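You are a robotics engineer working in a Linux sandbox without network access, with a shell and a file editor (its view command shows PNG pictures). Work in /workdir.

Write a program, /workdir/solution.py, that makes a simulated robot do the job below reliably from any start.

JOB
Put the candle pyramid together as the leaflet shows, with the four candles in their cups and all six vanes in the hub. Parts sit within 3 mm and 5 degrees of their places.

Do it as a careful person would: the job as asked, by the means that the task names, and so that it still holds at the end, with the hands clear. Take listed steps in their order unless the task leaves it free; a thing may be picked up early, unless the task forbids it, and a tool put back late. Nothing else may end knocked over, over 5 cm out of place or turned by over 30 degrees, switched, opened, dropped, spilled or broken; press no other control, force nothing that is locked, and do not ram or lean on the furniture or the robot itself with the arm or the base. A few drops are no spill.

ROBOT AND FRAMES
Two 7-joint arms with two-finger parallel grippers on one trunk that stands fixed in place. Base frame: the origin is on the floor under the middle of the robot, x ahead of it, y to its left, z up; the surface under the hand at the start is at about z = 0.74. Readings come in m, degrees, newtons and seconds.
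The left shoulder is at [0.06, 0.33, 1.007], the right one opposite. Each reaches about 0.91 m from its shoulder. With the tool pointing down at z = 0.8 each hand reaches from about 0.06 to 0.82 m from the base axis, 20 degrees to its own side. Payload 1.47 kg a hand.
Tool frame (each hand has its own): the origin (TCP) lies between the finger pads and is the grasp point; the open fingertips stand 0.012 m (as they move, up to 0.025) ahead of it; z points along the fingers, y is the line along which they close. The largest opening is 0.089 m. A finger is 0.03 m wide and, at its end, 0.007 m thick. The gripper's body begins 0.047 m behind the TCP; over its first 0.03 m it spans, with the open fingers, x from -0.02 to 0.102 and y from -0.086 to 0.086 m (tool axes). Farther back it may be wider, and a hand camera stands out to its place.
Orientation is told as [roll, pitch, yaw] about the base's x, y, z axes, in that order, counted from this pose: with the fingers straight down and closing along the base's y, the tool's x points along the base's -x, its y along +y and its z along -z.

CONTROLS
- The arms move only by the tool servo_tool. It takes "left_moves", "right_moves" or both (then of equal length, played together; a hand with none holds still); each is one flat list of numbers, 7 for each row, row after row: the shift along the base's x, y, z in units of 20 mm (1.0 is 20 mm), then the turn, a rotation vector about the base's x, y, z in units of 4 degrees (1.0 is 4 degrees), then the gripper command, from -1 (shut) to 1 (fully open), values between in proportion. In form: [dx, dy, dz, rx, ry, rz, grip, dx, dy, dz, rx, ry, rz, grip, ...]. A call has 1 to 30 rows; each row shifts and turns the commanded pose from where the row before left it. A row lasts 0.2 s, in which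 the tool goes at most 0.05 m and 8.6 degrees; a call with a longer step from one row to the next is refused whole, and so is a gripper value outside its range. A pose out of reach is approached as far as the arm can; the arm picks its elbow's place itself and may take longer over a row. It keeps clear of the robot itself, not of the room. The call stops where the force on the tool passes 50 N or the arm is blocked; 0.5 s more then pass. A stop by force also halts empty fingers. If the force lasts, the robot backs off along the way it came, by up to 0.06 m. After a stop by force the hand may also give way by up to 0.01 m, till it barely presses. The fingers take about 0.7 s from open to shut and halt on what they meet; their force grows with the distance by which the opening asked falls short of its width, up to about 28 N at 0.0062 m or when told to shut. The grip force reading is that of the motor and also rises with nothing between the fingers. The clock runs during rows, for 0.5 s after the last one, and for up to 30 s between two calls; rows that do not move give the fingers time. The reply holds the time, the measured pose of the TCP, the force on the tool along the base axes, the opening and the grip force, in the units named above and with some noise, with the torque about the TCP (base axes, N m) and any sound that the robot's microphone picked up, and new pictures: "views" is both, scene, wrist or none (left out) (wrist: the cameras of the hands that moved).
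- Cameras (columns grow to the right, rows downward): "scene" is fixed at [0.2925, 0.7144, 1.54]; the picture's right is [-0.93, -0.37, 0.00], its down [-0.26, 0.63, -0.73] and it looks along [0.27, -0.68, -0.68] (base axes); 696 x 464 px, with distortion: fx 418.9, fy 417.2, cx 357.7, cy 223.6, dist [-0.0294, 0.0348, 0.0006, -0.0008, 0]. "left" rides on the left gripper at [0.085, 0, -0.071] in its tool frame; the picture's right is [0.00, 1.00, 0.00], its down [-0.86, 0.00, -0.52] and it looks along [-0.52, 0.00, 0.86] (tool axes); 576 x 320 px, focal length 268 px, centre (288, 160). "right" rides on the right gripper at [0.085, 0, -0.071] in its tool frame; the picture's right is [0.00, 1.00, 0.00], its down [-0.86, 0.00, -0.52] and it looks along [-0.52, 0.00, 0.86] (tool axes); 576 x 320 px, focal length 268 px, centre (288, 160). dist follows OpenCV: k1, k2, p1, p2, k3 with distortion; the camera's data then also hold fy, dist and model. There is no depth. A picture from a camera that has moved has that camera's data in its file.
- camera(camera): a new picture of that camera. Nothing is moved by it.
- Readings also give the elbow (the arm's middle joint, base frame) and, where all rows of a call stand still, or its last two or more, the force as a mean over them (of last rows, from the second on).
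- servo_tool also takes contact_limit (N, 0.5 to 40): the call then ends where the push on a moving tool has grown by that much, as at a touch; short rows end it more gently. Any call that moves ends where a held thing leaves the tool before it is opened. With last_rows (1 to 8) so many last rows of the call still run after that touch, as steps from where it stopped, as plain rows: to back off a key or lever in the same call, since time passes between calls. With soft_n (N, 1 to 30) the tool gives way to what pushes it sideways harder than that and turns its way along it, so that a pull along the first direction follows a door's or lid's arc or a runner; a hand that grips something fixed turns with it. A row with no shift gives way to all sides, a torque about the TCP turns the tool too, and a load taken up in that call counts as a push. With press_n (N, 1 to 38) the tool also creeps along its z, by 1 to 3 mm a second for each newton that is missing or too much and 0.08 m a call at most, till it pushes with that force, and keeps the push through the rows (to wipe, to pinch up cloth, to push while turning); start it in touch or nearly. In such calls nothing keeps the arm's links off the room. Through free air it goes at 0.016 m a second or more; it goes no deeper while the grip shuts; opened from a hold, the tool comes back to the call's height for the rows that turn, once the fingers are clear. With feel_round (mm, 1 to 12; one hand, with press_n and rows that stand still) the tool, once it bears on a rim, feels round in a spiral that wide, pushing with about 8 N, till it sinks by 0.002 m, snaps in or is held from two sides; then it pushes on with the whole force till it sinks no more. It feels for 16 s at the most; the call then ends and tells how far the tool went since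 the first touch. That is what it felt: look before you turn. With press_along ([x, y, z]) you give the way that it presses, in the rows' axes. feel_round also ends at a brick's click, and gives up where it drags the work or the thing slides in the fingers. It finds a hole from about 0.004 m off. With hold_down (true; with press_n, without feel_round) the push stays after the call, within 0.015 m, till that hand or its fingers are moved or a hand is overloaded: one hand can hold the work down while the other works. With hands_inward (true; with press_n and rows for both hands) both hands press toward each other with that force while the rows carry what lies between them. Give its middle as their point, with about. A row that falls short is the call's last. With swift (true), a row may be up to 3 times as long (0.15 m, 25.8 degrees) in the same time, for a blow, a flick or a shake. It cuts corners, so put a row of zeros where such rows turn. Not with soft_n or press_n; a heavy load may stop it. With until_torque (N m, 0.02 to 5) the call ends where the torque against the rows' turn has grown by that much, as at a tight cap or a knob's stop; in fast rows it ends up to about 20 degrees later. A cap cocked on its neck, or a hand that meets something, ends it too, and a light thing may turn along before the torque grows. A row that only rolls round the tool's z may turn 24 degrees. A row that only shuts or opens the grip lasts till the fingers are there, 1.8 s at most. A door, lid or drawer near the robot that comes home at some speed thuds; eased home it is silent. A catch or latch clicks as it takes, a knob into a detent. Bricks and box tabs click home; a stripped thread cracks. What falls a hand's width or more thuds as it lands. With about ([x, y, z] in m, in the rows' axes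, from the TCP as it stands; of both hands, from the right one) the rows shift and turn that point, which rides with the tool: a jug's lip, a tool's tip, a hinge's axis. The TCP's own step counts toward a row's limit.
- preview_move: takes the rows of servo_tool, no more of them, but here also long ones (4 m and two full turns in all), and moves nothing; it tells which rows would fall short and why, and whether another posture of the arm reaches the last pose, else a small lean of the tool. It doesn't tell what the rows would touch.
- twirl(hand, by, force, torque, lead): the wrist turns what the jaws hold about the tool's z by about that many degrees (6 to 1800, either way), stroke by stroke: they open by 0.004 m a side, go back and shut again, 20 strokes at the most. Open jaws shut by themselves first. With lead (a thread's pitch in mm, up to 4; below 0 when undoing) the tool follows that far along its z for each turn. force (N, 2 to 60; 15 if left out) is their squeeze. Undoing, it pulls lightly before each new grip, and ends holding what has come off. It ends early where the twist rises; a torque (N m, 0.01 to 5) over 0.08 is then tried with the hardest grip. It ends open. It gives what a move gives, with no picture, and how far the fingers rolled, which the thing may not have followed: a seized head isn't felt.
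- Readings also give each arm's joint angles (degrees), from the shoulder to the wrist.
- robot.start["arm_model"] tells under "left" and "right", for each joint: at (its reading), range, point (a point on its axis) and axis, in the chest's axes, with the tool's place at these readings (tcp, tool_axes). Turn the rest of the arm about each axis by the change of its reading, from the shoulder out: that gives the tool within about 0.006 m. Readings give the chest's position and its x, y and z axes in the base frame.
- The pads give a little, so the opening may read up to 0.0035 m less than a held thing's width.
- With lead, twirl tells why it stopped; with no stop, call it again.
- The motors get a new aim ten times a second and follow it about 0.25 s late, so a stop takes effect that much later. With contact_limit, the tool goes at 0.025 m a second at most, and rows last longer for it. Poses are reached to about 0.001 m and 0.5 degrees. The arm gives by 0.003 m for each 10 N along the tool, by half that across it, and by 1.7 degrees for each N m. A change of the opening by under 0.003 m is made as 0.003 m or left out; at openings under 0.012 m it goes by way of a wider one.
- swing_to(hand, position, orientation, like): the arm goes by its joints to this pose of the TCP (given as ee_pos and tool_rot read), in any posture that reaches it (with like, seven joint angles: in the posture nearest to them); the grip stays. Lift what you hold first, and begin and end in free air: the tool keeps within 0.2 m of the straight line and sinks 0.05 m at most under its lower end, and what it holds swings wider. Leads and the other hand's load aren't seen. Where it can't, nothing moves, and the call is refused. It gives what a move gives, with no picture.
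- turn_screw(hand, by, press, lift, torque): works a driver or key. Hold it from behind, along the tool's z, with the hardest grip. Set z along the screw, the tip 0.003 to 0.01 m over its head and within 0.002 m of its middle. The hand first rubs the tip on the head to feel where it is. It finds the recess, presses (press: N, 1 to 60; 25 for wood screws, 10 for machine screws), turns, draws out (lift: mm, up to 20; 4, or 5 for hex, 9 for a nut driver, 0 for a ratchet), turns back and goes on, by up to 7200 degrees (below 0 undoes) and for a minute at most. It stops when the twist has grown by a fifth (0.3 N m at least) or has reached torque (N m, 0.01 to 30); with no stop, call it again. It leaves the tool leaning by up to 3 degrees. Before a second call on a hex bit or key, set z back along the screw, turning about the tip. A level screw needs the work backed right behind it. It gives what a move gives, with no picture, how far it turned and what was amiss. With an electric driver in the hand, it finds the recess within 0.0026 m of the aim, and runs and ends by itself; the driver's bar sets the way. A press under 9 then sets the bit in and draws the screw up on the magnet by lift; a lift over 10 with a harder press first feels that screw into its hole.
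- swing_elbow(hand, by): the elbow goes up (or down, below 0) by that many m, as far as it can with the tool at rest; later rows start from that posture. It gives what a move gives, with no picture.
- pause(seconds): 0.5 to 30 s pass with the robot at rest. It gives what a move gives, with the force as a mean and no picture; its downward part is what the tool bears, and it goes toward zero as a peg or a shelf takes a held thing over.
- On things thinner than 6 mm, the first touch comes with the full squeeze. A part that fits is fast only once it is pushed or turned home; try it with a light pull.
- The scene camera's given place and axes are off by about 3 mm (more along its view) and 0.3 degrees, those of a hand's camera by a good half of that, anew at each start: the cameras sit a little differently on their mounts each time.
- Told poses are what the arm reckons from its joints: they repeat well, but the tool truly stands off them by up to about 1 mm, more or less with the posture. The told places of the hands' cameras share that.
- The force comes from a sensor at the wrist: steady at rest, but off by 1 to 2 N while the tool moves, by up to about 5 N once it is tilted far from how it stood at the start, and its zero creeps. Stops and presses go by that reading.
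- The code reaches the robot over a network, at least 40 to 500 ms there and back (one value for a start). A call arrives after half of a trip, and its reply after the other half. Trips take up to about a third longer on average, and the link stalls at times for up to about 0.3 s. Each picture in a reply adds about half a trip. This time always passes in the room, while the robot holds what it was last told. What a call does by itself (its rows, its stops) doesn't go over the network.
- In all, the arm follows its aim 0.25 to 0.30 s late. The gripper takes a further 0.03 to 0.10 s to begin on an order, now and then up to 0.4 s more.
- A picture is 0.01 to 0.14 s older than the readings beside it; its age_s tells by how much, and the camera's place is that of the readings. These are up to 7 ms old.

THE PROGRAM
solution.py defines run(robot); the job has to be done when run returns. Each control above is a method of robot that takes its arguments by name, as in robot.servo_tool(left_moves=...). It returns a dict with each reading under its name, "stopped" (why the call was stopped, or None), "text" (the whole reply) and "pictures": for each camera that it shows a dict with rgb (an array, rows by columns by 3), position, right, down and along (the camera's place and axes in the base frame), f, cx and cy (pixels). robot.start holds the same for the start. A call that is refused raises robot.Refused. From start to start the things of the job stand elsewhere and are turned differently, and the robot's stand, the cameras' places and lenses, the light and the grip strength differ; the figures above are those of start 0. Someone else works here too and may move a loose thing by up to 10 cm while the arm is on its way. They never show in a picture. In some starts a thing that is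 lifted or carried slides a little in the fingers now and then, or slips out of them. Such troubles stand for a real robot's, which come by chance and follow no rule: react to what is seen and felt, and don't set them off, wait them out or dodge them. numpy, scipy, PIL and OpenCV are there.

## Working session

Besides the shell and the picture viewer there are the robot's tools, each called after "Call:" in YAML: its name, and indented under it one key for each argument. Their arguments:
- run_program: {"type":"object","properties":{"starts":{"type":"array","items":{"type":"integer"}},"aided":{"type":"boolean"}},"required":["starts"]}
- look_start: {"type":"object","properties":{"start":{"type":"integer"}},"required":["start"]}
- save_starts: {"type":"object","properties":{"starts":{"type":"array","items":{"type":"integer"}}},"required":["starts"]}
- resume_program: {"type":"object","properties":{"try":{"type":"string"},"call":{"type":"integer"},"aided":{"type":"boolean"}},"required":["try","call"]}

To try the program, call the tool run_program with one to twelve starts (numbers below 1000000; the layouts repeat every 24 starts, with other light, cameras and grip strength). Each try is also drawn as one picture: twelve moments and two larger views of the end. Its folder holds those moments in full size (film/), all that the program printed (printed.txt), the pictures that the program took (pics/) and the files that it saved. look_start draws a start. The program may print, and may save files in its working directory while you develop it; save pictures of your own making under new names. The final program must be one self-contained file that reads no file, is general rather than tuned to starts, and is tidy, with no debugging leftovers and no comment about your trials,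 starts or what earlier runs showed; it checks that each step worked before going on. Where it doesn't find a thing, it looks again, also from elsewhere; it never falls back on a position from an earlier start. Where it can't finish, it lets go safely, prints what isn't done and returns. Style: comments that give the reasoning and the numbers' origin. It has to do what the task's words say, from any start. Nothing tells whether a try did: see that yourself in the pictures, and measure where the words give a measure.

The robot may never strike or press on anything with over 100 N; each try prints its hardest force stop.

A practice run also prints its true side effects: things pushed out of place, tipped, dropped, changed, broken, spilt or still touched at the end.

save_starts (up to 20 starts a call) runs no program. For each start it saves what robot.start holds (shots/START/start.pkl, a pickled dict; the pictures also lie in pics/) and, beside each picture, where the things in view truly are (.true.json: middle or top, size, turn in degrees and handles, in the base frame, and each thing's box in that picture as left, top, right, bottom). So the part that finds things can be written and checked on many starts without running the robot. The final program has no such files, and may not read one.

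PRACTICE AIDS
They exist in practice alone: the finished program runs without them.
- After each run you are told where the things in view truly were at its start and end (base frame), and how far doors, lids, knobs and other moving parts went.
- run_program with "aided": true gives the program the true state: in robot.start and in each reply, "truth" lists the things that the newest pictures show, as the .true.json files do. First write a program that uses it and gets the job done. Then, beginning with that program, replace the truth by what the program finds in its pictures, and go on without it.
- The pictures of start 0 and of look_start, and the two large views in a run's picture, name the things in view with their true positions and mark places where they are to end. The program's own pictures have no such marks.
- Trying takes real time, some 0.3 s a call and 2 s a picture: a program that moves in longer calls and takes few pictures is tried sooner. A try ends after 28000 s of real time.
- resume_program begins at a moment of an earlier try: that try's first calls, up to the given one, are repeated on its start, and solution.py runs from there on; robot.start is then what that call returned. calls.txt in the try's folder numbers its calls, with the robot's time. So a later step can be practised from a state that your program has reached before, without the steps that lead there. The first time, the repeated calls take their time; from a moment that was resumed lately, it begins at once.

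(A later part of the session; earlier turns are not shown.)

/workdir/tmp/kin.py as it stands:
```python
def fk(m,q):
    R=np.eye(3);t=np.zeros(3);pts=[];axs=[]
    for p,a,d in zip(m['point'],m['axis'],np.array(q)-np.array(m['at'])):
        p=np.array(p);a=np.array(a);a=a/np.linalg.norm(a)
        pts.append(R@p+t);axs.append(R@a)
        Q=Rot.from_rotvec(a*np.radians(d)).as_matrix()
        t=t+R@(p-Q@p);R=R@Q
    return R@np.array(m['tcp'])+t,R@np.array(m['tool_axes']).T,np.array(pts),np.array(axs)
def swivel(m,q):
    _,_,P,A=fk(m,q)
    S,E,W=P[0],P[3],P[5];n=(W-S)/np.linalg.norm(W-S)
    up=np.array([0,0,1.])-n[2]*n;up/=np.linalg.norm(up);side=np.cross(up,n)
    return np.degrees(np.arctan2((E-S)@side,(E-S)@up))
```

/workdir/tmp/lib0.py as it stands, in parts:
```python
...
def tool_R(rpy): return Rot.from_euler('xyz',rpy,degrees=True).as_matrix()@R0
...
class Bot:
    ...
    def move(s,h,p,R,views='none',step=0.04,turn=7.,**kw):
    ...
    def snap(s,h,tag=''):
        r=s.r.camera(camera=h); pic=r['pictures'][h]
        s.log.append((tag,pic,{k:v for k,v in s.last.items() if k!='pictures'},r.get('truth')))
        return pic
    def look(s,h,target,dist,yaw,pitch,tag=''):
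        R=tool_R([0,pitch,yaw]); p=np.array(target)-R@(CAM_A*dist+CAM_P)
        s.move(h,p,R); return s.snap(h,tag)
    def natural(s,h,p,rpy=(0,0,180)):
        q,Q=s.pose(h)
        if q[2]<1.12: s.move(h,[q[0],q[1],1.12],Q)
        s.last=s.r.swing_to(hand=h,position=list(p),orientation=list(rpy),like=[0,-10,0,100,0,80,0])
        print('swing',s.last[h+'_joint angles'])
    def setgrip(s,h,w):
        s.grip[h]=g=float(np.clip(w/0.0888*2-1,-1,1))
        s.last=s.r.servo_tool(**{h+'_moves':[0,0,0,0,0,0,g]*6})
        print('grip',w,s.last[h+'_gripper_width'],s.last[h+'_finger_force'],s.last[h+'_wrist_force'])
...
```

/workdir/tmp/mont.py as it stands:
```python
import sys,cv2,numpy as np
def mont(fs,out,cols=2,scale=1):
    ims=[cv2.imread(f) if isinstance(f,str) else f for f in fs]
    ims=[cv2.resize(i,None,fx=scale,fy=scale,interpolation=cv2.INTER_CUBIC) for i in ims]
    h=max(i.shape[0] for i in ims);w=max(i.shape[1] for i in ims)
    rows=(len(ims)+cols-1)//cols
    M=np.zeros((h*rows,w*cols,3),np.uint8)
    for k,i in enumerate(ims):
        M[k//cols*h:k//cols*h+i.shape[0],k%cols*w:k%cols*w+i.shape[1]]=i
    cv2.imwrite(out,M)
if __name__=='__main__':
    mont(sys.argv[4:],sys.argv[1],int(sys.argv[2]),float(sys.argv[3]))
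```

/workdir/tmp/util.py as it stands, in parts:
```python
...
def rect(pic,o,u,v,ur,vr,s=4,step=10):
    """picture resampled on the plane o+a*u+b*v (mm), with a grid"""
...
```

```bash
cd /workdir; grep -E "^(force|grip|stopped)" runs/006_start0/printed.txt | cut -c1-70 | head -48 | paste - - - -  | sed 's/\t/ | /g' | tr -d '[]' ; python3 - <<'E'
import sys;sys.path.insert(0,'tmp')
from util import *
L=pickle.load(open('runs/006_start0/log.pkl','rb'))
print([(i,l[0]) for i,l in enumerate(L)])
def side(k,h,ur,vr,s,step=5):
    st=L[k][2];p=np.array(st[h+'_ee_pos']);R=tool_R(st[h+'_tool_rot'])
    return rect(L[k][1],p,R[:,0],-R[:,2],ur,vr,s,step)
a=[side(2,'right',(-15,15),(-120,10),7,10),side(3,'right',(-60,60),(-225,-140),10,10)]
M=np.zeros((910,1420,3),np.uint8);M[:910,:210]=a[0][:910,:210];M[:850,220:]=a[1][:850,:1200]
cv2.imwrite('tmp/m1.png',M)
E
```

```text
grip 0.04 0.0405 0.0 -0.2, -0.1, 0.0 | force 0.0, 0.1, 0.5 -0.01, 0.0, 0.0 0.0405 | grip 0 0.006 26.7 0.0, 0.1, 0.2 | force -0.1, 0.0, -0.7 -0.03, -0.01, -0.01 0.006
force 0.0, 0.0, -0.9 0.0, 0.0, 0.0 0.006 | force -0.2, -0.2, 2.4 0.03, 0.0, 0.01 0.006 | grip 0.04 0.04 0.2 0.0, -0.1, 0.1 | grip 0.04 0.04 0.0 0.2, 0.1, 0.2
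force 0.3, 0.0, 0.0 0.0, 0.04, 0.01 0.04 | grip 0 0.0181 27.8 0.1, 0.0, 0.2 | force -0.1, -0.3, 0.1 0.05, -0.01, -0.01 0.0181 | force -0.1, 0.0, -0.2 0.0, 0.0, 0.0 0.0181
force -0.1, 0.0, 2.7 0.03, -0.03, 0.01 0.0181 | grip 0.04 0.0396 0.1 0.3, -0.2, 0.3 | grip 0.03 0.0295 0.1 0.0, -0.2, 0.2 | force -0.1, -0.1, 0.2 0.02, -0.02, -0.01 0.0295
grip 0 0.014 27.4 0.1, -0.1, 0.0 | force 0.0, 0.0, -0.1 0.01, 0.0, 0.0 0.014 | force 0.2, -0.1, -0.5 0.03, 0.04, 0.0 0.014 | force 0.3, -0.1, 0.6 0.0, 0.04, -0.01 0.014
grip 0.03 0.0295 0.0 0.1, -0.2, 0.0 | grip 0.04 0.0396 0.0 0.0, -0.1, -0.1 | force 0.3, -0.1, 0.0 0.02, 0.04, -0.01 0.0396 | grip 0 0.0232 27.9 0.1, -0.1, -0.1
force 0.4, -0.2, -0.4 0.04, 0.05, -0.01 0.0232 | force 0.3, -0.1, -0.6 0.03, 0.04, -0.01 0.0232 | force 0.0, 0.0, 0.0 0.02, -0.04, 0.01 0.0224 | grip 0.04 0.0405 0.1 0.1, 0.2, -0.3
grip 0.04 0.0405 0.1 -0.2, 0.1, 0.4 | force -0.5, -0.1, 0.4 0.0, -0.07, 0.0 0.0405 | grip 0 0.0196 28.1 -0.4, -0.1, 0.2 | force -0.3, -0.1, -0.8 0.02, -0.04, 0.0 0.0196
force -0.2, 0.2, -0.7 -0.03, -0.03, 0.0 0.0196 | force -0.3, 0.1, -0.7 -0.01, -0.05, 0.0 0.0196 | grip 0.04 0.04 0.0 -0.4, -0.1, 0.2 | grip 0.03 0.03 0.1 -0.3, 0.1, 0.3
force -0.2, 0.0, 0.3 0.01, -0.03, 0.01 0.03 | grip 0 0.012 27.2 -0.2, -0.1, 0.3 | force -0.3, 0.1, -0.8 0.01, -0.04, 0.01 0.012 | force -0.1, 0.0, 0.1 0.0, -0.02, 0.0 0.012
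stopped stopped in row 9 (left hand): the force on the tool changed by | force -0.1, 0.0, 0.3 0.0, -0.09, 0.01 0.012 | grip 0.03 0.03 0.1 -0.2, 0.0, 0.3 | 
[(0, 'turntable_pre'), (1, 'turntable_held'), (2, 'turntable'), (3, 'turntable'), (4, 'turntable'), (5, 'pillar_pre'), (6, 'pillar_held'), (7, 'pillar'), (8, 'candle_pre'), (9, 'candle_held'), (10, 'candle'), (11, 'tree_pre'), (12, 'tree_held'), (13, 'tree'), (14, 'tree_under'), (15, 'hub_pre'), (16, 'hub_held'), (17, 'hub'), (18, 'hub_under'), (19, 'vane_pre'), (20, 'vane_held'), (21, 'vane'), (22, 'vane_under'), (23, 'vane240'), (24, 'vane270'), (25, 'vane120'), (26, 'vane90')]
```

View /workdir/tmp/m1.png

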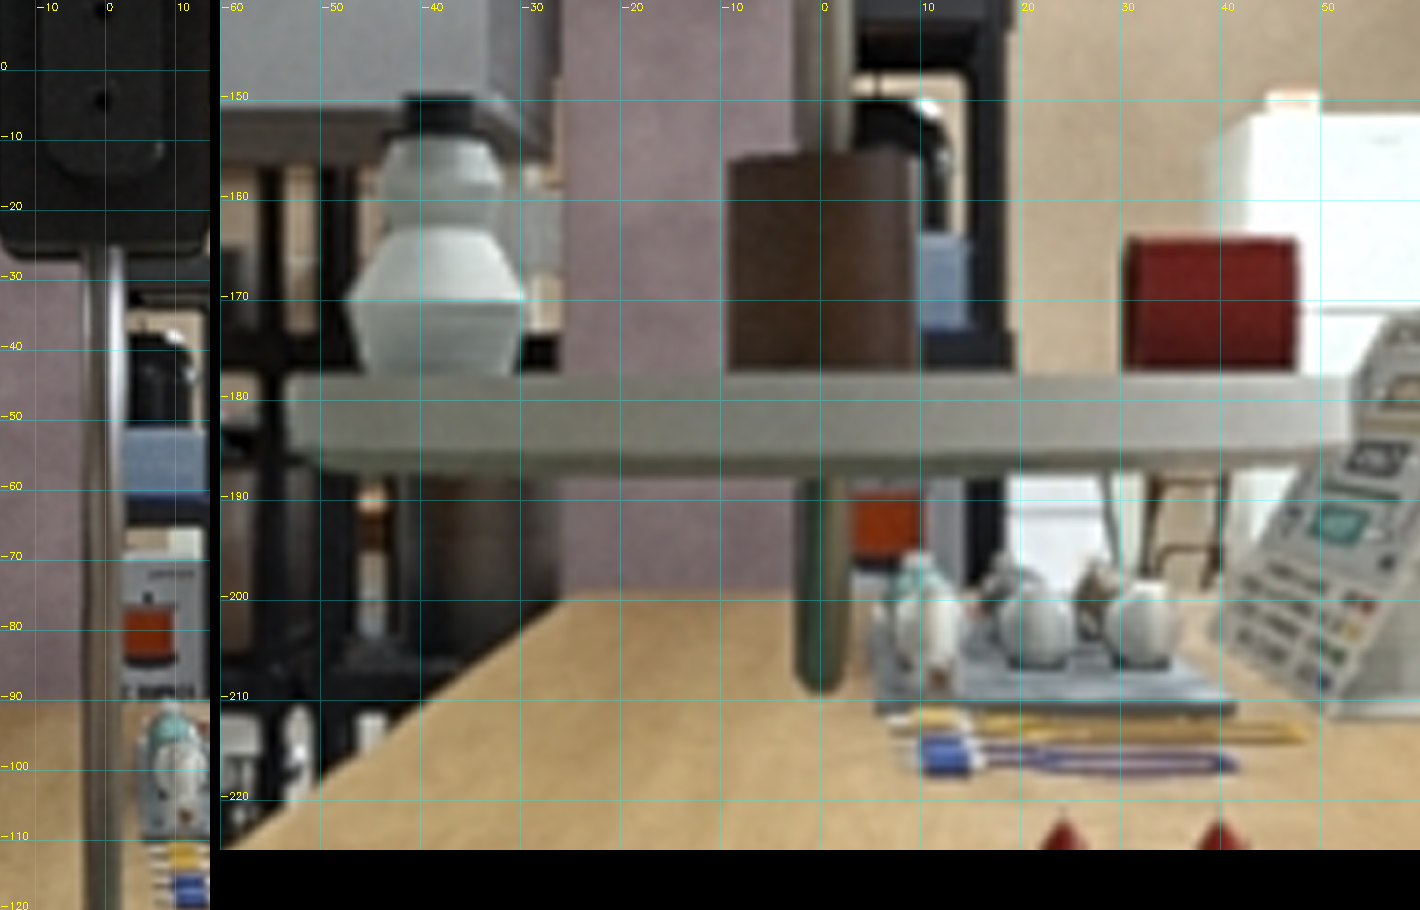

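```bash
cd /workdir; cat >> tmp/util.py <<'E'
def hcat(ims,out):
    H=max(i.shape[0] for i in ims);M=np.zeros((H,sum(i.shape[1]+4 for i in ims),3),np.uint8);x=0
    for i in ims: M[:i.shape[0],x:x+i.shape[1]]=i;x+=i.shape[1]+4
    if out: cv2.imwrite(out,M)
    return M
def vcat(ims,out):
    M=hcat([i.transpose(1,0,2) for i in ims],None).transpose(1,0,2).copy()
    if out: cv2.imwrite(out,M)
    return M
E
python3 - <<'E'
import sys;sys.path.insert(0,'tmp')
from util import *
L=pickle.load(open('runs/006_start0/log.pkl','rb'))
def side(k,h,ur,vr,s,step=5,ax=0):
    st=L[k][2];p=np.array(st[h+'_ee_pos']);R=tool_R(st[h+'_tool_rot'])
    return rect(L[k][1],p,R[:,ax],-R[:,2],ur,vr,s,step)
hcat([side(7,'right',(-18,18),(-155,-15),6.5,10),side(10,'right',(-15,15),(-80,-20),8,10),side(13,'right',(-30,30),(-90,-15),8,10),side(17,'left',(-52,52),(-65,-10),7,10)],'tmp/m1.png')
def crop(k,x0,x1,y0,y1,s):
    im=cv2.rotate(L[k][1]['rgb'][:,:,::-1].copy(),cv2.ROTATE_180)[y0:y1,x0:x1]
    return cv2.resize(im,None,fx=s,fy=s,interpolation=cv2.INTER_CUBIC)
vcat([hcat([side(21,'left',(-15,112),(-58,-5),8,10),side(24,'left',(-40,40),(-58,-5),7,10,1)],None),hcat([crop(22,100,340,60,200,3),crop(14,230,350,60,200,3),crop(18,200,380,60,200,3)],None),hcat([crop(20,200,380,0,160,3),crop(19,200,380,0,160,3),crop(25,170,350,100,260,3)],None)],'tmp/m2.png')
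E
```

```text
(no output)
```

View /workdir/tmp/m1.png

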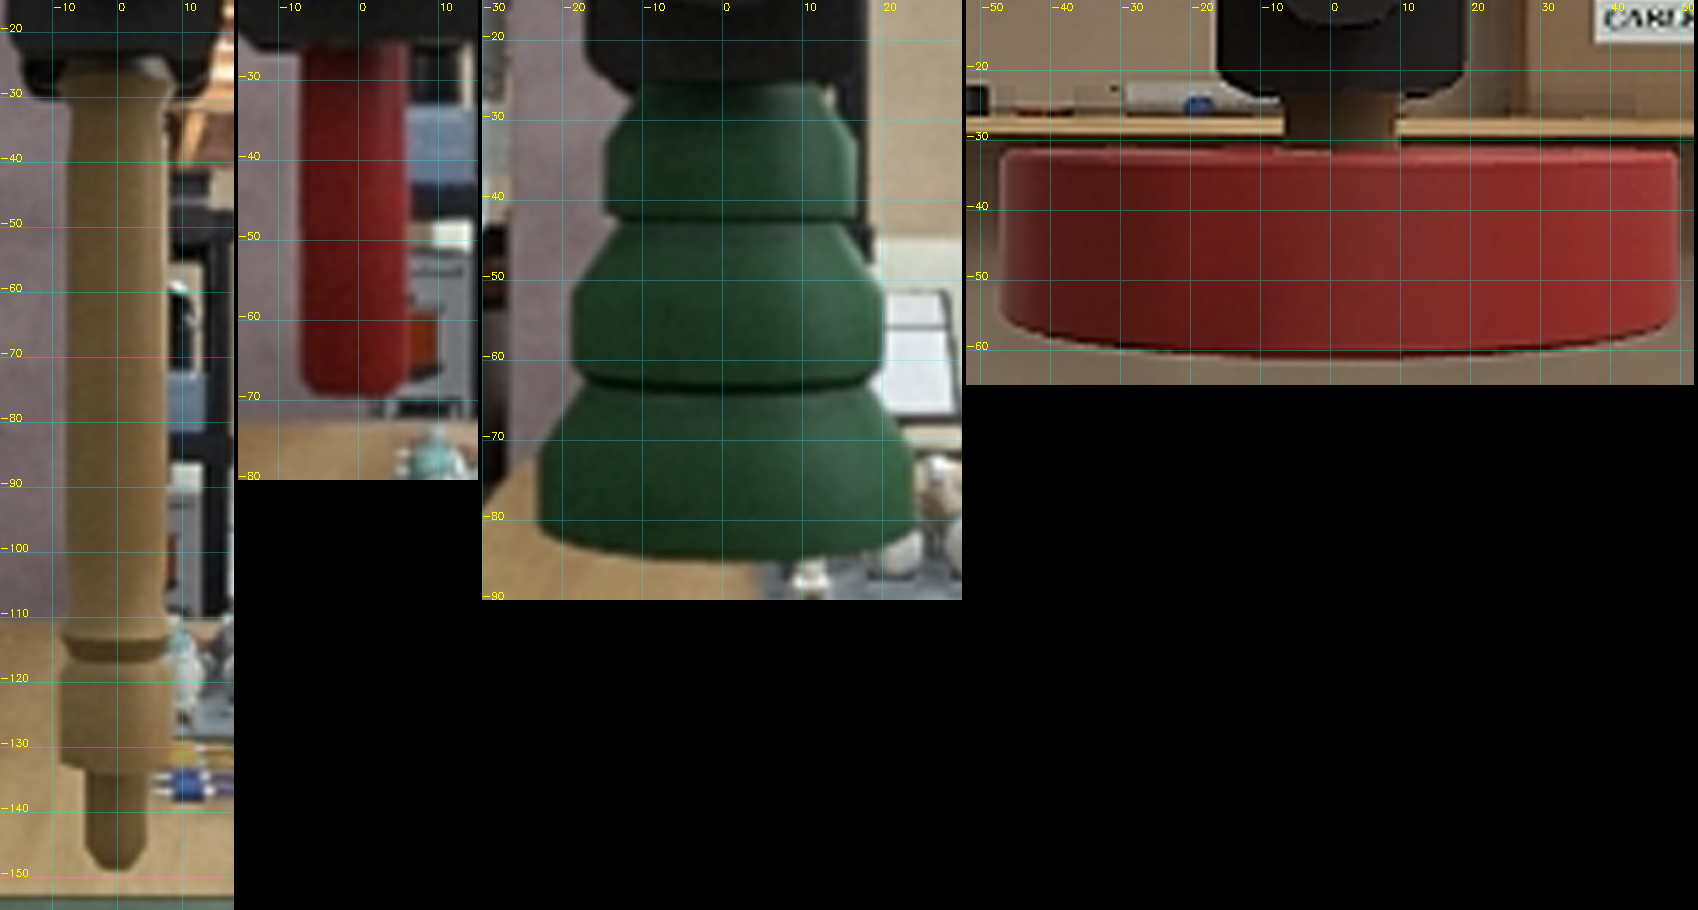

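View /workdir/tmp/m2.png

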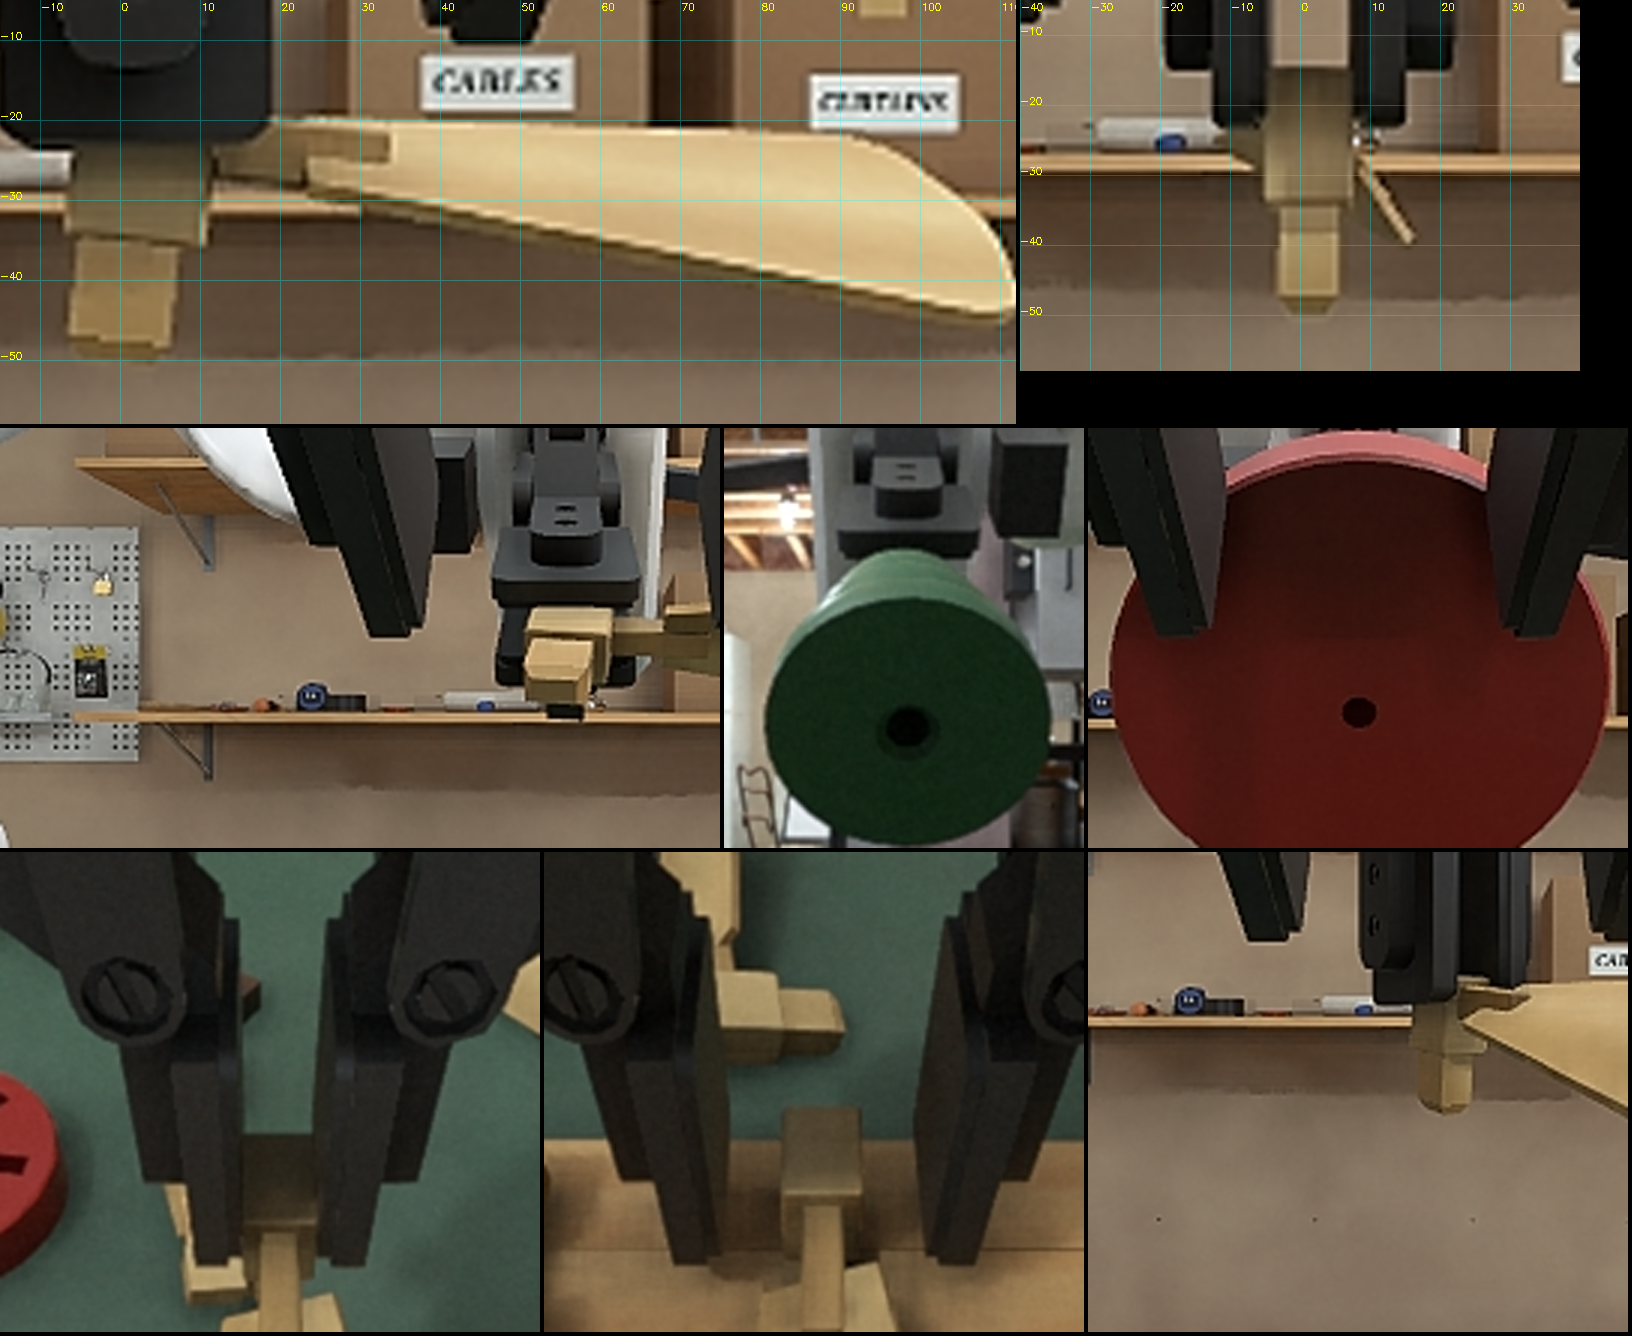

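```bash
cd /workdir; python3 - <<'E'
import sys;sys.path.insert(0,'tmp')
from util import *
L=pickle.load(open('runs/004_start0/log.pkl','rb'))
D={l[0]:l[1] for l in L}
def top(pic,c,z,yaw,ur,vr,s,step=10):
    a=np.radians(yaw);return rect(pic,[c[0],c[1],z],[np.cos(a),np.sin(a),0],[-np.sin(a),np.cos(a),0],ur,vr,s,step)
vcat([hcat([top(D['base'],(0.532,-0.1),0.774,-97,(-110,110),(-110,110),4),vcat([top(D['hub'],(0.567,0.102),0.762,-98,(-50,50),(-50,50),5),top(D['rack'],(0.688,0.221),0.772,0,(-25,100),(-30,30),6)],None)],None),top(D['bar'],(0.418,0.136),0.754,54,(-100,100),(-18,18),7),top(D['rack'],(0.688,0.195),0.76,90,(-165,165),(-40,35),4.8)],'tmp/m1.png')
E
```

```text
(no output)
```

View /workdir/tmp/m1.png

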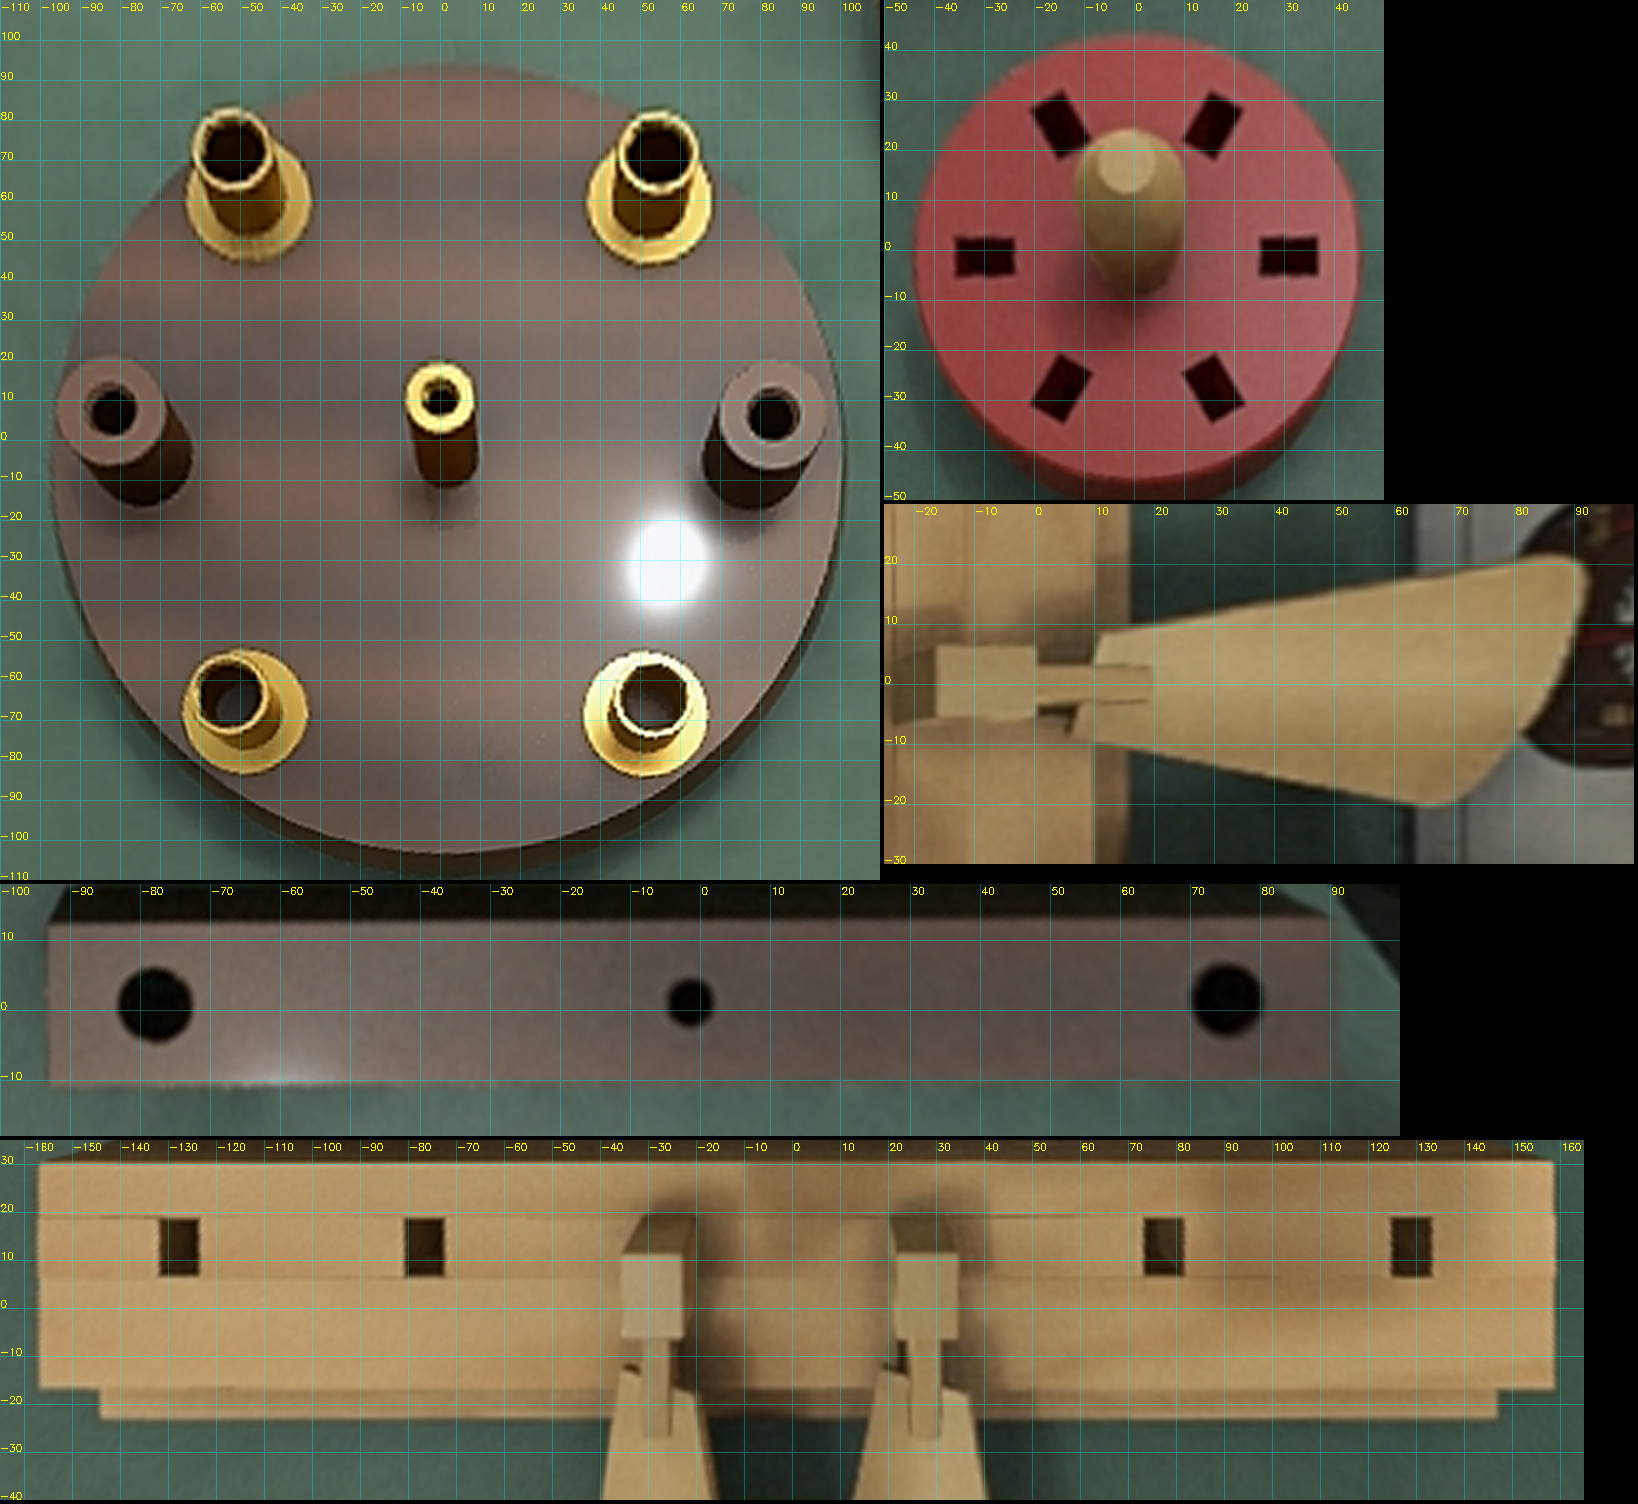

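```bash
cd /workdir; mkdir -p src; cat > src/a_geometry.py <<'E'
import itertools
from dataclasses import dataclass, field

import cv2
import numpy as np
from scipy import ndimage
from scipy.spatial import ConvexHull
from scipy.spatial.transform import Rotation

MM = 0.001
UP = np.array([0.0, 0.0, 1.0])
TABLE = 0.74  # height of the work mat, from the task


# ---------------------------------------------------------------------------
# Poses are 4 x 4 matrices in metres; angles are in degrees unless said otherwise.
# ---------------------------------------------------------------------------

def frame(position=(0, 0, 0), axes=None):
    pose = np.eye(4)
    pose[:3, 3] = position
    if axes is not None:
        pose[:3, :3] = axes
    return pose


def shift(x=0.0, y=0.0, z=0.0):
    return frame((x, y, z))


def turn(axis, degrees):
    i, j = {"x": (1, 2), "y": (2, 0), "z": (0, 1)}[axis]
    pose = np.eye(4)
    pose[i, i] = pose[j, j] = np.cos(np.radians(degrees))
    pose[j, i] = np.sin(np.radians(degrees))
    pose[i, j] = -pose[j, i]
    return pose


def inverse(pose):
    return frame(-pose[:3, :3].T @ pose[:3, 3], pose[:3, :3].T)


def carry(pose, points):
    """Points given in the frame `pose`, expressed in its parent frame."""
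    return np.asarray(points) @ pose[:3, :3].T + pose[:3, 3]


def nudge(step):
    """The small motion for a six-vector: a shift and a rotation vector in radians."""
    return frame(step[:3], Rotation.from_rotvec(step[3:]).as_matrix())


def as_step(pose):
    return np.r_[pose[:3, 3], Rotation.from_matrix(pose[:3, :3]).as_rotvec()]


def unit(vectors):
    return vectors / np.maximum(np.linalg.norm(vectors, axis=-1, keepdims=True), 1e-12)


def angle_between(a, b):
    return np.degrees(np.arccos(np.clip(np.sum(unit(a) * unit(b), axis=-1), -1, 1)))


def heading(pose):
    return np.degrees(np.arctan2(pose[1, 0], pose[0, 0]))


def tilt(pose):
    return angle_between(pose[:3, 2], UP)


def gap(a, b):
    return np.linalg.norm(a[:3, 3] - b[:3, 3])


def aligning(a, b):
    """The shortest turn that takes direction a to direction b."""
    axis = unit(np.cross(a, b))
    return frame(axes=Rotation.from_rotvec(axis * np.radians(angle_between(a, b))).as_matrix())


def spread(shifts, turns):
    """Standard deviations of a pose in its own axes, from millimetres and degrees."""
    return np.r_[np.broadcast_to(shifts, 3) * MM, np.radians(np.broadcast_to(turns, 3))] + 1e-7


# ---------------------------------------------------------------------------
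# Shapes: convex solids for sight lines and clearances, edges for fitting to pictures.
# ---------------------------------------------------------------------------

BEVELS = unit(np.array([d for d in itertools.product((-1, 0, 1), repeat=3) if any(d)], float))


class Solid:
    """A convex body. The largest height over its planes is close to the distance from it."""

    def __init__(self, corners):
        hull = ConvexHull(corners)
        self.corners = corners[hull.vertices]
        # Bevel planes keep that height near the true distance beside edges and corners.
        normals = np.vstack([hull.equations[:, :3], BEVELS])
        self.normals = normals[np.unique(normals.round(3) + 0.0, axis=0, return_index=True)[1]]
        self.offsets = (self.corners @ self.normals.T).max(axis=0)
        self.low, self.high = corners.min(axis=0), corners.max(axis=0)

    def distance(self, points):
        return (points @ self.normals.T - self.offsets).max(axis=1)

    def blocks(self, points, eye):
        """Which sight lines from the points to the eye pass through the body."""
        inside_by = 0.12 * MM  # an edge on the surface must not be hidden by its own body
        start = points @ self.normals.T - self.offsets + inside_by
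        slope = (eye @ self.normals.T - self.offsets + inside_by) - start
        crossing = -start / np.where(np.abs(slope) < 1e-12, 1e-12, slope)
        enters = np.where(slope < -1e-12, crossing, 0.0).max(axis=1)
        leaves = np.where(slope < -1e-12, 1.0, crossing).min(axis=1)
        return enters < leaves


class Shape:
    """A rigid thing, built up from measures in millimetres."""

    def __init__(self, pitch=2.0):
        self.pitch = pitch  # spacing of the sample points along the edges
        self.solids = []
        self.points, self.tangents = np.zeros((0, 3)), np.zeros((0, 3))
        self.walls = np.zeros((0, 5))  # samples of turned surfaces: x, y, z, radius, slope

    def solid(self, corners):
        self.solids.append(Solid(np.array(corners, float) * MM))
        return self

    def line(self, corners, closed=False):
        corners = np.array(corners, float)
        for a, b in zip(corners, np.roll(corners, -1, axis=0)[:None if closed else -1]):
            count = max(1, round(np.linalg.norm(b - a) / self.pitch - 0.26))
            along = (np.arange(count)[:, None] + 1) / (count + 1)
            self.points = np.vstack([self.points, (a + along * (b - a)) * MM])
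            self.tangents = np.vstack([self.tangents, np.tile(unit(b - a), (count, 1))])
        return self

    def ring(self, radius, z, at=(0, 0)):
        count = int(np.clip(2 * np.pi * radius / self.pitch, 16, 90))
        c, s = (wave(np.arange(count) * 2 * np.pi / count) for wave in (np.cos, np.sin))
        points = np.c_[at[0] + radius * c, at[1] + radius * s, np.full(count, z)]
        self.points = np.vstack([self.points, points * MM])
        self.tangents = np.vstack([self.tangents, np.c_[-s, c, np.zeros(count)]])
        return self

    def box(self, xs, ys, zs, edges=True):
        self.solid(list(itertools.product(xs, ys, zs)))
        if edges:
            plan = [(xs[0], ys[0]), (xs[1], ys[0]), (xs[1], ys[1]), (xs[0], ys[1])]
            for z in zs:
                self.line([(x, y, z) for x, y in plan], closed=True)
            for x, y in plan:
                self.line([(x, y, z) for z in zs])
        return self

    def turned(self, profile, at=(0, 0), edges=True):
        """A convex body of revolution; the profile lists (radius, z) from the bottom up."""
        angles = np.radians(np.arange(0, 360, 15 if max(profile)[0] > 20 else 30))
        self.solid([(at[0] + r * np.cos(a), at[1] + r * np.sin(a), z)
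                    for r, z in profile for a in angles])
        for (r0, z0), (r1, z1) in zip(profile, profile[1:] if edges else []):
            count = max(1, round((z1 - z0) / self.pitch - 0.26))
            along = (np.arange(count) + 1) / (count + 1)
            wall = np.c_[np.tile(at, (count, 1)), z0 + along * (z1 - z0), r0 + along * (r1 - r0)]
            self.walls = np.vstack([self.walls, np.c_[wall * MM, np.full(count, (r1 - r0) / (z1 - z0))]])
        return self

    @property
    def corners(self):
        return np.vstack([solid.corners for solid in self.solids])

    def contour(self, eye):
        """Edge points and their directions, with the outlines of turned surfaces as seen from the eye."""
        x, y, z, radius, slope = self.walls.T
        cosine = (radius + slope * (eye[2] - z)) / np.maximum(np.hypot(eye[0] - x, eye[1] - y), 1e-9)
        has_outline = np.abs(cosine) < 1
        points, tangents = [self.points], [self.tangents]
        for side in (-1, 1):
            angle = np.arctan2(eye[1] - y, eye[0] - x) + side * np.arccos(np.clip(cosine, -1, 1))
            c, s = np.cos(angle), np.sin(angle)
            points.append(np.c_[x + radius * c, y + radius * s, z][has_outline])
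            tangents.append(unit(np.c_[slope * c, slope * s, np.ones(len(c))])[has_outline])
        return np.vstack(points), np.vstack(tangents)

    def hides(self, points, eye):
        hidden = np.zeros(len(points), bool)
        sight = unit(points - eye)
        for solid in self.solids:
            middle = (solid.low + solid.high) / 2 - eye
            off_line = middle @ middle - (sight @ middle) ** 2
            near = ~hidden & (off_line < np.sum((solid.high - solid.low) ** 2) / 4)
            if near.any():
                hidden[near] = solid.blocks(points[near], eye)
        return hidden

    def distance(self, points, within):
        """Distance of each point from the shape, exact only up to `within` (one value per point)."""
        result = np.full(len(points), np.inf)
        corners = self.corners
        beyond = np.maximum(corners.min(axis=0) - points, points - corners.max(axis=0)).max(axis=1)
        close = np.flatnonzero(beyond < within)
        points, within = points[close], within[close]
        for solid in self.solids if len(close) else []:
            near = np.maximum(solid.low - points, points - solid.high).max(axis=1) < within
            if near.any():
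                result[close[near]] = np.minimum(result[close[near]], solid.distance(points[near]))
        return result
E
cat > src/c_vision.py <<'E'


# ---------------------------------------------------------------------------
# Pictures, and fitting a shape's edges to them.
# ---------------------------------------------------------------------------

class View:
    """A hand camera's picture, with where the camera and its own fingers stood."""

    def __init__(self, picture, mount, tool, opening):
        axes = np.column_stack([picture["right"], picture["down"], picture["along"]])
        self.told = frame(picture["position"], Rotation.from_matrix(axes).as_matrix())
        self.pose = self.told @ mount
        self.tool, self.opening = tool, opening
        self.focal = picture["f"]
        self.centre = np.array([picture["cx"], picture["cy"]]) - 0.5  # as an array index
        self.rgb = np.asarray(picture["rgb"], np.float32)
        self.size = np.array(self.rgb.shape[1::-1])

    @property
    def eye(self):
        return self.pose[:3, 3]

    def project(self, points):
        local = (points - self.eye) @ self.pose[:3, :3]
        return self.centre + self.focal * local[..., :2] / np.maximum(local[..., 2:], 1e-3)

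    def covers(self, pixels, border=2):
        return np.all((pixels >= border) & (pixels <= self.size - 1 - border), axis=-1)

    def onto(self, pixels, height):
        """Where the sight lines of these pixels meet the level plane at this height."""
        flat = (np.asarray(pixels, float) - self.centre) / self.focal
        sight = np.concatenate([flat, np.ones_like(flat[..., :1])], axis=-1) @ self.pose[:3, :3].T
        return self.eye + sight * (height - self.eye[2]) / np.minimum(sight[..., 2:], -1e-3)

    def sees(self, points, blockers, fingers=True):
        """Which points lie in the picture with no (shape, pose) and no finger in front of them."""
        seen = self.covers(self.project(points))
        own = [(finger_shadow(round(self.opening, 3)), self.tool)] if fingers else []
        for shape, pose in own + list(blockers):
            back = inverse(pose)
            seen[seen] = ~shape.hides(carry(back, points[seen]), carry(back, self.eye))
        return seen

    def edges_of(self, shape, pose, blockers, fingers=True):
        """The shape's visible edge points and directions, in its own frame."""
        points, tangents = shape.contour(carry(inverse(pose), self.eye))
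        seen = self.sees(carry(pose, points), [(shape, pose), *blockers], fingers)
        return points[seen], tangents[seen]

    def steps_across(self, pixels, normals, reach):
        """Colour steps along each normal: their offsets in pixels and how likely each is an edge."""
        offsets = np.arange(-reach - 2, reach + 2.1, 0.5)
        along = normals[:, ::-1] * (1, -1)
        profile = 0
        for aside in (-1, 0, 1):  # averaging along the edge calms the grain
            at = ((pixels + aside * along)[:, None] + offsets[:, None] * normals[:, None]).astype(np.float32)
            profile = profile + cv2.remap(self.rgb, at[..., 0], at[..., 1], cv2.INTER_CUBIC,
                                          borderMode=cv2.BORDER_REPLICATE) / 3
        slope = np.linalg.norm(ndimage.gaussian_filter1d(profile, 1.2, axis=1, order=1, mode="nearest"), axis=2) * 2
        before, here, after = slope[:, :-2], slope[:, 1:-1], slope[:, 2:]
        peak = (here > before) & (here >= after)
        places = offsets[1:-1] + 0.25 * (before - after) / np.minimum(before - 2 * here + after, -1e-6) * peak
        # Grain stays under about 6 grey levels a pixel. Sharpening puts weaker
        # echoes up to 2.5 pixels beside a true edge.
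        strongest = ndimage.maximum_filter1d(slope, 11, axis=1)[:, 1:-1]
        return places, peak * here ** 2 / (here ** 2 + 6.0 ** 2) * here / (strongest + 1e-6)


def image_normals(view, pose, points, tangents):
    pixels = view.project(carry(pose, points))
    along = unit(view.project(carry(pose, points + tangents * 1e-4)) - pixels)
    return pixels, along[:, ::-1] * (1, -1)


@dataclass
class Fit:
    pose: np.ndarray
    support: float  # share of the visible model edges that the pictures show
    count: int  # number of visible model edge points


def fit_pose(shape, pose, views, sigma, blockers=(), reach=5, prior=None, fingers=True):
    """Move a shape until its edges lie on the pictures' edges.

    `sigma` is how far it may be from `prior` (by default its starting pose), in
    its own axes, and `reach` how many pixels away an edge is looked for. Each
    model point is drawn to the nearby colour steps, within a width that shrinks.
    """
    prior = pose if prior is None else prior
    support, count = 0.0, 0
    for first, last in ((reach / 2, 1.0), (1.2, 0.6), (0.7, 0.45)):
        rows, places, weights = [], [], []
        for view in views:
            points, tangents = view.edges_of(shape, pose, blockers, fingers)
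            if len(points):
                pixels, normals = image_normals(view, pose, points, tangents)
                moved = [view.project(carry(pose @ nudge(step), points)) - pixels for step in np.eye(6) * 1e-5]
                rows.append(np.einsum("knd,nd->nk", np.array(moved), normals) / 1e-5)
                found = view.steps_across(pixels, normals, np.ceil(2 * first))
                places.append(found[0])
                weights.append(found[1])
        if not rows:
            return Fit(pose, 0.0, 0)
        rows, places, weights = np.vstack(rows) * sigma, np.vstack(places), np.vstack(weights)
        strayed, step = as_step(inverse(prior) @ pose) / sigma, np.zeros(6)
        for width in np.geomspace(max(first, last), last, 10):
            pull = weights * np.exp(-0.5 * ((places - (rows @ step)[:, None]) / width) ** 2)
            total = pull.sum(axis=1)
            target = (pull * places).sum(axis=1) / (total + 1e-9)
            # Neighbouring points share their errors, so each counts as a one-pixel measure.
            trust = total / (total + 0.15) / max(width, 1.0) ** 2
            step = np.linalg.solve((rows.T * trust) @ rows + np.eye(6), (rows.T * trust) @ target - strayed)
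        pose = pose @ nudge(step * sigma)
        close = np.abs(places - (rows @ step)[:, None]) < 0.8
        support, count = float(np.mean((weights * close).max(axis=1))), len(rows)
    return Fit(pose, support, count)
E
cat > tmp/shapes_p.py <<'E'
# parametrised shapes for offline measuring
import functools
def finger_tip(w): return 0.025-(0.06-np.sqrt(0.06**2-((w-0.014)/2)**2))
@functools.lru_cache(None)
def finger_shadow(opening):
    s=Shape();h=opening/MM/2;t=finger_tip(opening)/MM
    for g in (-1,1):
        s.box((-16.5,16.5),(g*(h+0.2),g*(h+8)),(t-47,t+1),False)
        s.box((-16.5,16.5),(g*(h+0.2),g*(h+16)),(t-47,t-10),False)
        s.box((-18,18),(g*(h+0.2),g*(h+45)),(t-90,t-40),False)
    return s
P0=dict(
 base=dict(R=105,Rt=101,zt=24,ze=18,sp=78,sr=13,sz=42,sh=6.8,cx=53,cy=64,dr=16,dz=26,cr=10,ci=8.2,cz=40,br=8.5,bz=47,bh=4.6),
 hub=dict(R=46,zt=22,sr=31,sl=6.3,sw=4.3,k0=7.5,k1=9.8,z1=38,k2=5.5,z2=50,za=28),
 bar=dict(L=94,W=12,sp=78,r=5.4,r0=3.5),
 vane=dict(x0=-8,x1=9,w=6,h=19,tl=6,tw=4,td=13,nx=29,nw=3,n0=8,n1=14,bz=11,ba=33,b0=19,w0=10.5,b1=96,w1=24.5,b2=101,w2=20,b3=103,w3=8,th=1),
 turntable=dict(R=52,z0=24,z1=30,cr=9,cz=52),
 tree=dict(r0=24,a0=9,t0=17,z0=19,r1=20,a1=29,t1=14,z1=38,r2=16,a2=47,t2=11.5,z2=56,r3=12,a3=64,t3=6,hr=4),
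 pillar=dict(tr=4.8,zs=16,r=9,z1=30,z2=37,rc=7.5,z3=122,z4=128,zt=143,ur=4.8,ue=2.5,uz=155),
 candle=dict(r=7,z1=58,r2=3,z2=65),
 fingers=dict(t=12,x=15,th=7,c=2.5,L=45))
def mk(name,p):
    class D: pass
    d=D();d.__dict__.update(p);s=Shape()
    if name=='base':
        s.turned([(d.R,0),(d.R,d.ze),(d.Rt,d.zt)],edges=False).ring(d.Rt,d.zt).ring(d.R,d.ze)
        s.turned([(d.br,d.zt),(d.br,d.bz)]).ring(d.br,d.bz).ring(d.bh,d.bz)
        for g in (-1,1):
            at=(g*d.sp,0);s.turned([(d.sr,d.zt),(d.sr,d.sz)],at).ring(d.sr,d.sz,at).ring(d.sh,d.sz,at).ring(d.sr,d.zt,at)
            for k in (-1,1):
                at=(g*d.cx,k*d.cy);s.turned([(d.cr,d.zt),(d.cr,d.cz)],at).ring(d.cr,d.cz,at).ring(d.ci,d.cz,at).ring(d.dr,d.dz,at)
    if name=='hub':
        s.pitch=1.5
        s.turned([(d.R,0),(d.R,d.zt)]).ring(d.R,0).ring(d.R,d.zt).turned([(d.k0,d.zt),(d.k1,d.z1),(d.k2,d.z2)]).ring(d.k2,d.z2).ring(d.k0,d.zt)
        for a in range(0,360,60): s.line(carry(turn('z',a),[(d.sr+i*d.sl,j*d.sw,d.zt) for i,j in [(-1,-1),(1,-1),(1,1),(-1,1)]]),True)
    if name=='bar':
        s.box((-d.L,d.L),(-d.W,d.W),(0,14)).ring(d.r0,14).ring(d.r,14,(d.sp,0)).ring(d.r,14,(-d.sp,0))
    if name=='vane':
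        s.pitch=1.5
        s.box((d.x0,d.x1),(-d.w,d.w),(0,d.h)).box((-d.tl,d.tl),(-d.tw,d.tw),(-d.td,0)).box((d.x1,d.nx),(-d.nw,d.nw),(d.n0,d.n1))
        half=[(d.b0,d.w0),(d.b1,d.w1),(d.b2,d.w2),(d.b3,d.w3)]
        out=half+[(x,-y) for x,y in half[::-1]];B=shift(0,0,d.bz)@turn('x',d.ba)
        faces=[carry(B,[(x,y,z) for x,y in out]) for z in (-d.th,d.th)]
        s.solid(np.vstack(faces)).line(faces[0],True).line(faces[1],True)
    if name=='turntable':
        s.turned([(3,2),(3,d.z0)]).turned([(d.R,d.z0),(d.R,d.z1)]).ring(d.R,d.z0).ring(d.R,d.z1).turned([(d.cr,d.z1),(d.cr,d.cz)]).ring(d.cr,d.z1).ring(d.cr,d.cz).turned([(3,d.cz),(3,215)])
    if name=='tree':
        s.turned([(d.r0,0),(d.r0,d.a0),(d.t0,d.z0)]).turned([(d.r1,d.z0),(d.r1,d.a1),(d.t1,d.z1)]).turned([(d.r2,d.z1),(d.r2,d.a2),(d.t2,d.z2)]).turned([(d.r3,d.z2),(d.r3,d.a3),(d.t3,75)])
        s.ring(d.r0,0).ring(d.r1,d.z0).ring(d.r2,d.z1).ring(d.r3,d.z2).ring(d.hr,75)
    return s
E
cat tmp/lib0.py tmp/kin.py > solution.py; cat >> solution.py <<'E'
def run(robot):
    b=Bot(robot); A=np.array
    T={}
    for t in robot.start['truth']: T.setdefault(t['name'],[]).append(t)
    b.natural('left',[0.35,0.45,1.12]); b.natural('right',[0.40,-0.35,1.12])
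    def orbit(h,name,c,dist,L):
        b.move(h,[c[0]-0.03,c[1],1.06],tool_R([0,0,180]))
        for yaw,pitch in L: b.look(h,c,dist,yaw,pitch,name)
        b.move(h,[c[0]-0.03,c[1],1.06],tool_R([0,0,180]))
    for h,c in (('left',[0.42,0.38,0.74]),('right',[0.36,-0.25,0.74])):
        b.move(h,[c[0],c[1],0.93],tool_R([0,0,180]))
        for w in (0.0888,0.06,0.04,0.02,0.012):
            b.setgrip(h,w); b.snap(h,'fingers')
        b.setgrip(h,0.0888)
    orbit('right','base',T['pyramid base'][0]['centre'],0.22,[(180,0),(120,0),(180,25),(240,0),(270,-10)])
    orbit('right','tree',T['wooden fir tree'][0]['centre'],0.19,[(180,0),(250,-15),(120,-15)])
    c=T['candle'][0]['centre']; orbit('right','candle',[c[0],c[1],0.8],0.17,[(180,0),(250,-15),(120,-25)])
    c=T['pillar'][0]['centre']; b.move('right',[0.5,c[1],1.06],tool_R([0,0,90]));b.look('right',[c[0],c[1],0.87],0.2,60,-35,'pillar');b.move('right',[0.5,c[1],1.06],tool_R([0,0,90]))
    c=T['turntable'][0]['centre'];b.look('right',[c[0],c[1],0.93],0.2,60,-35,'turntable')
    b.move('right',[0.35,-0.45,1.1],tool_R([0,0,150]))
    orbit('left','hub',T['vane hub'][0]['centre'],0.17,[(180,0),(120,-10),(240,-10)])
    orbit('left','bar',T['bridge bar'][0]['centre'],0.2,[(180,0),(120,-10),(240,-10)])
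    for t in T['vane']:
        if t['tilt']>70 and t['centre'][0]<0.6: orbit('left','vane',t['centre'],0.16,[(180,0),(110,-5),(60,0),(180,20),(250,-5)])
    orbit('left','rack',[0.70,0.22,0.77],0.18,[(180,10),(100,0),(180,20),(260,0)])
    pickle.dump(b.log,open('log.pkl','wb'))
E
```

```text
(no output)
```

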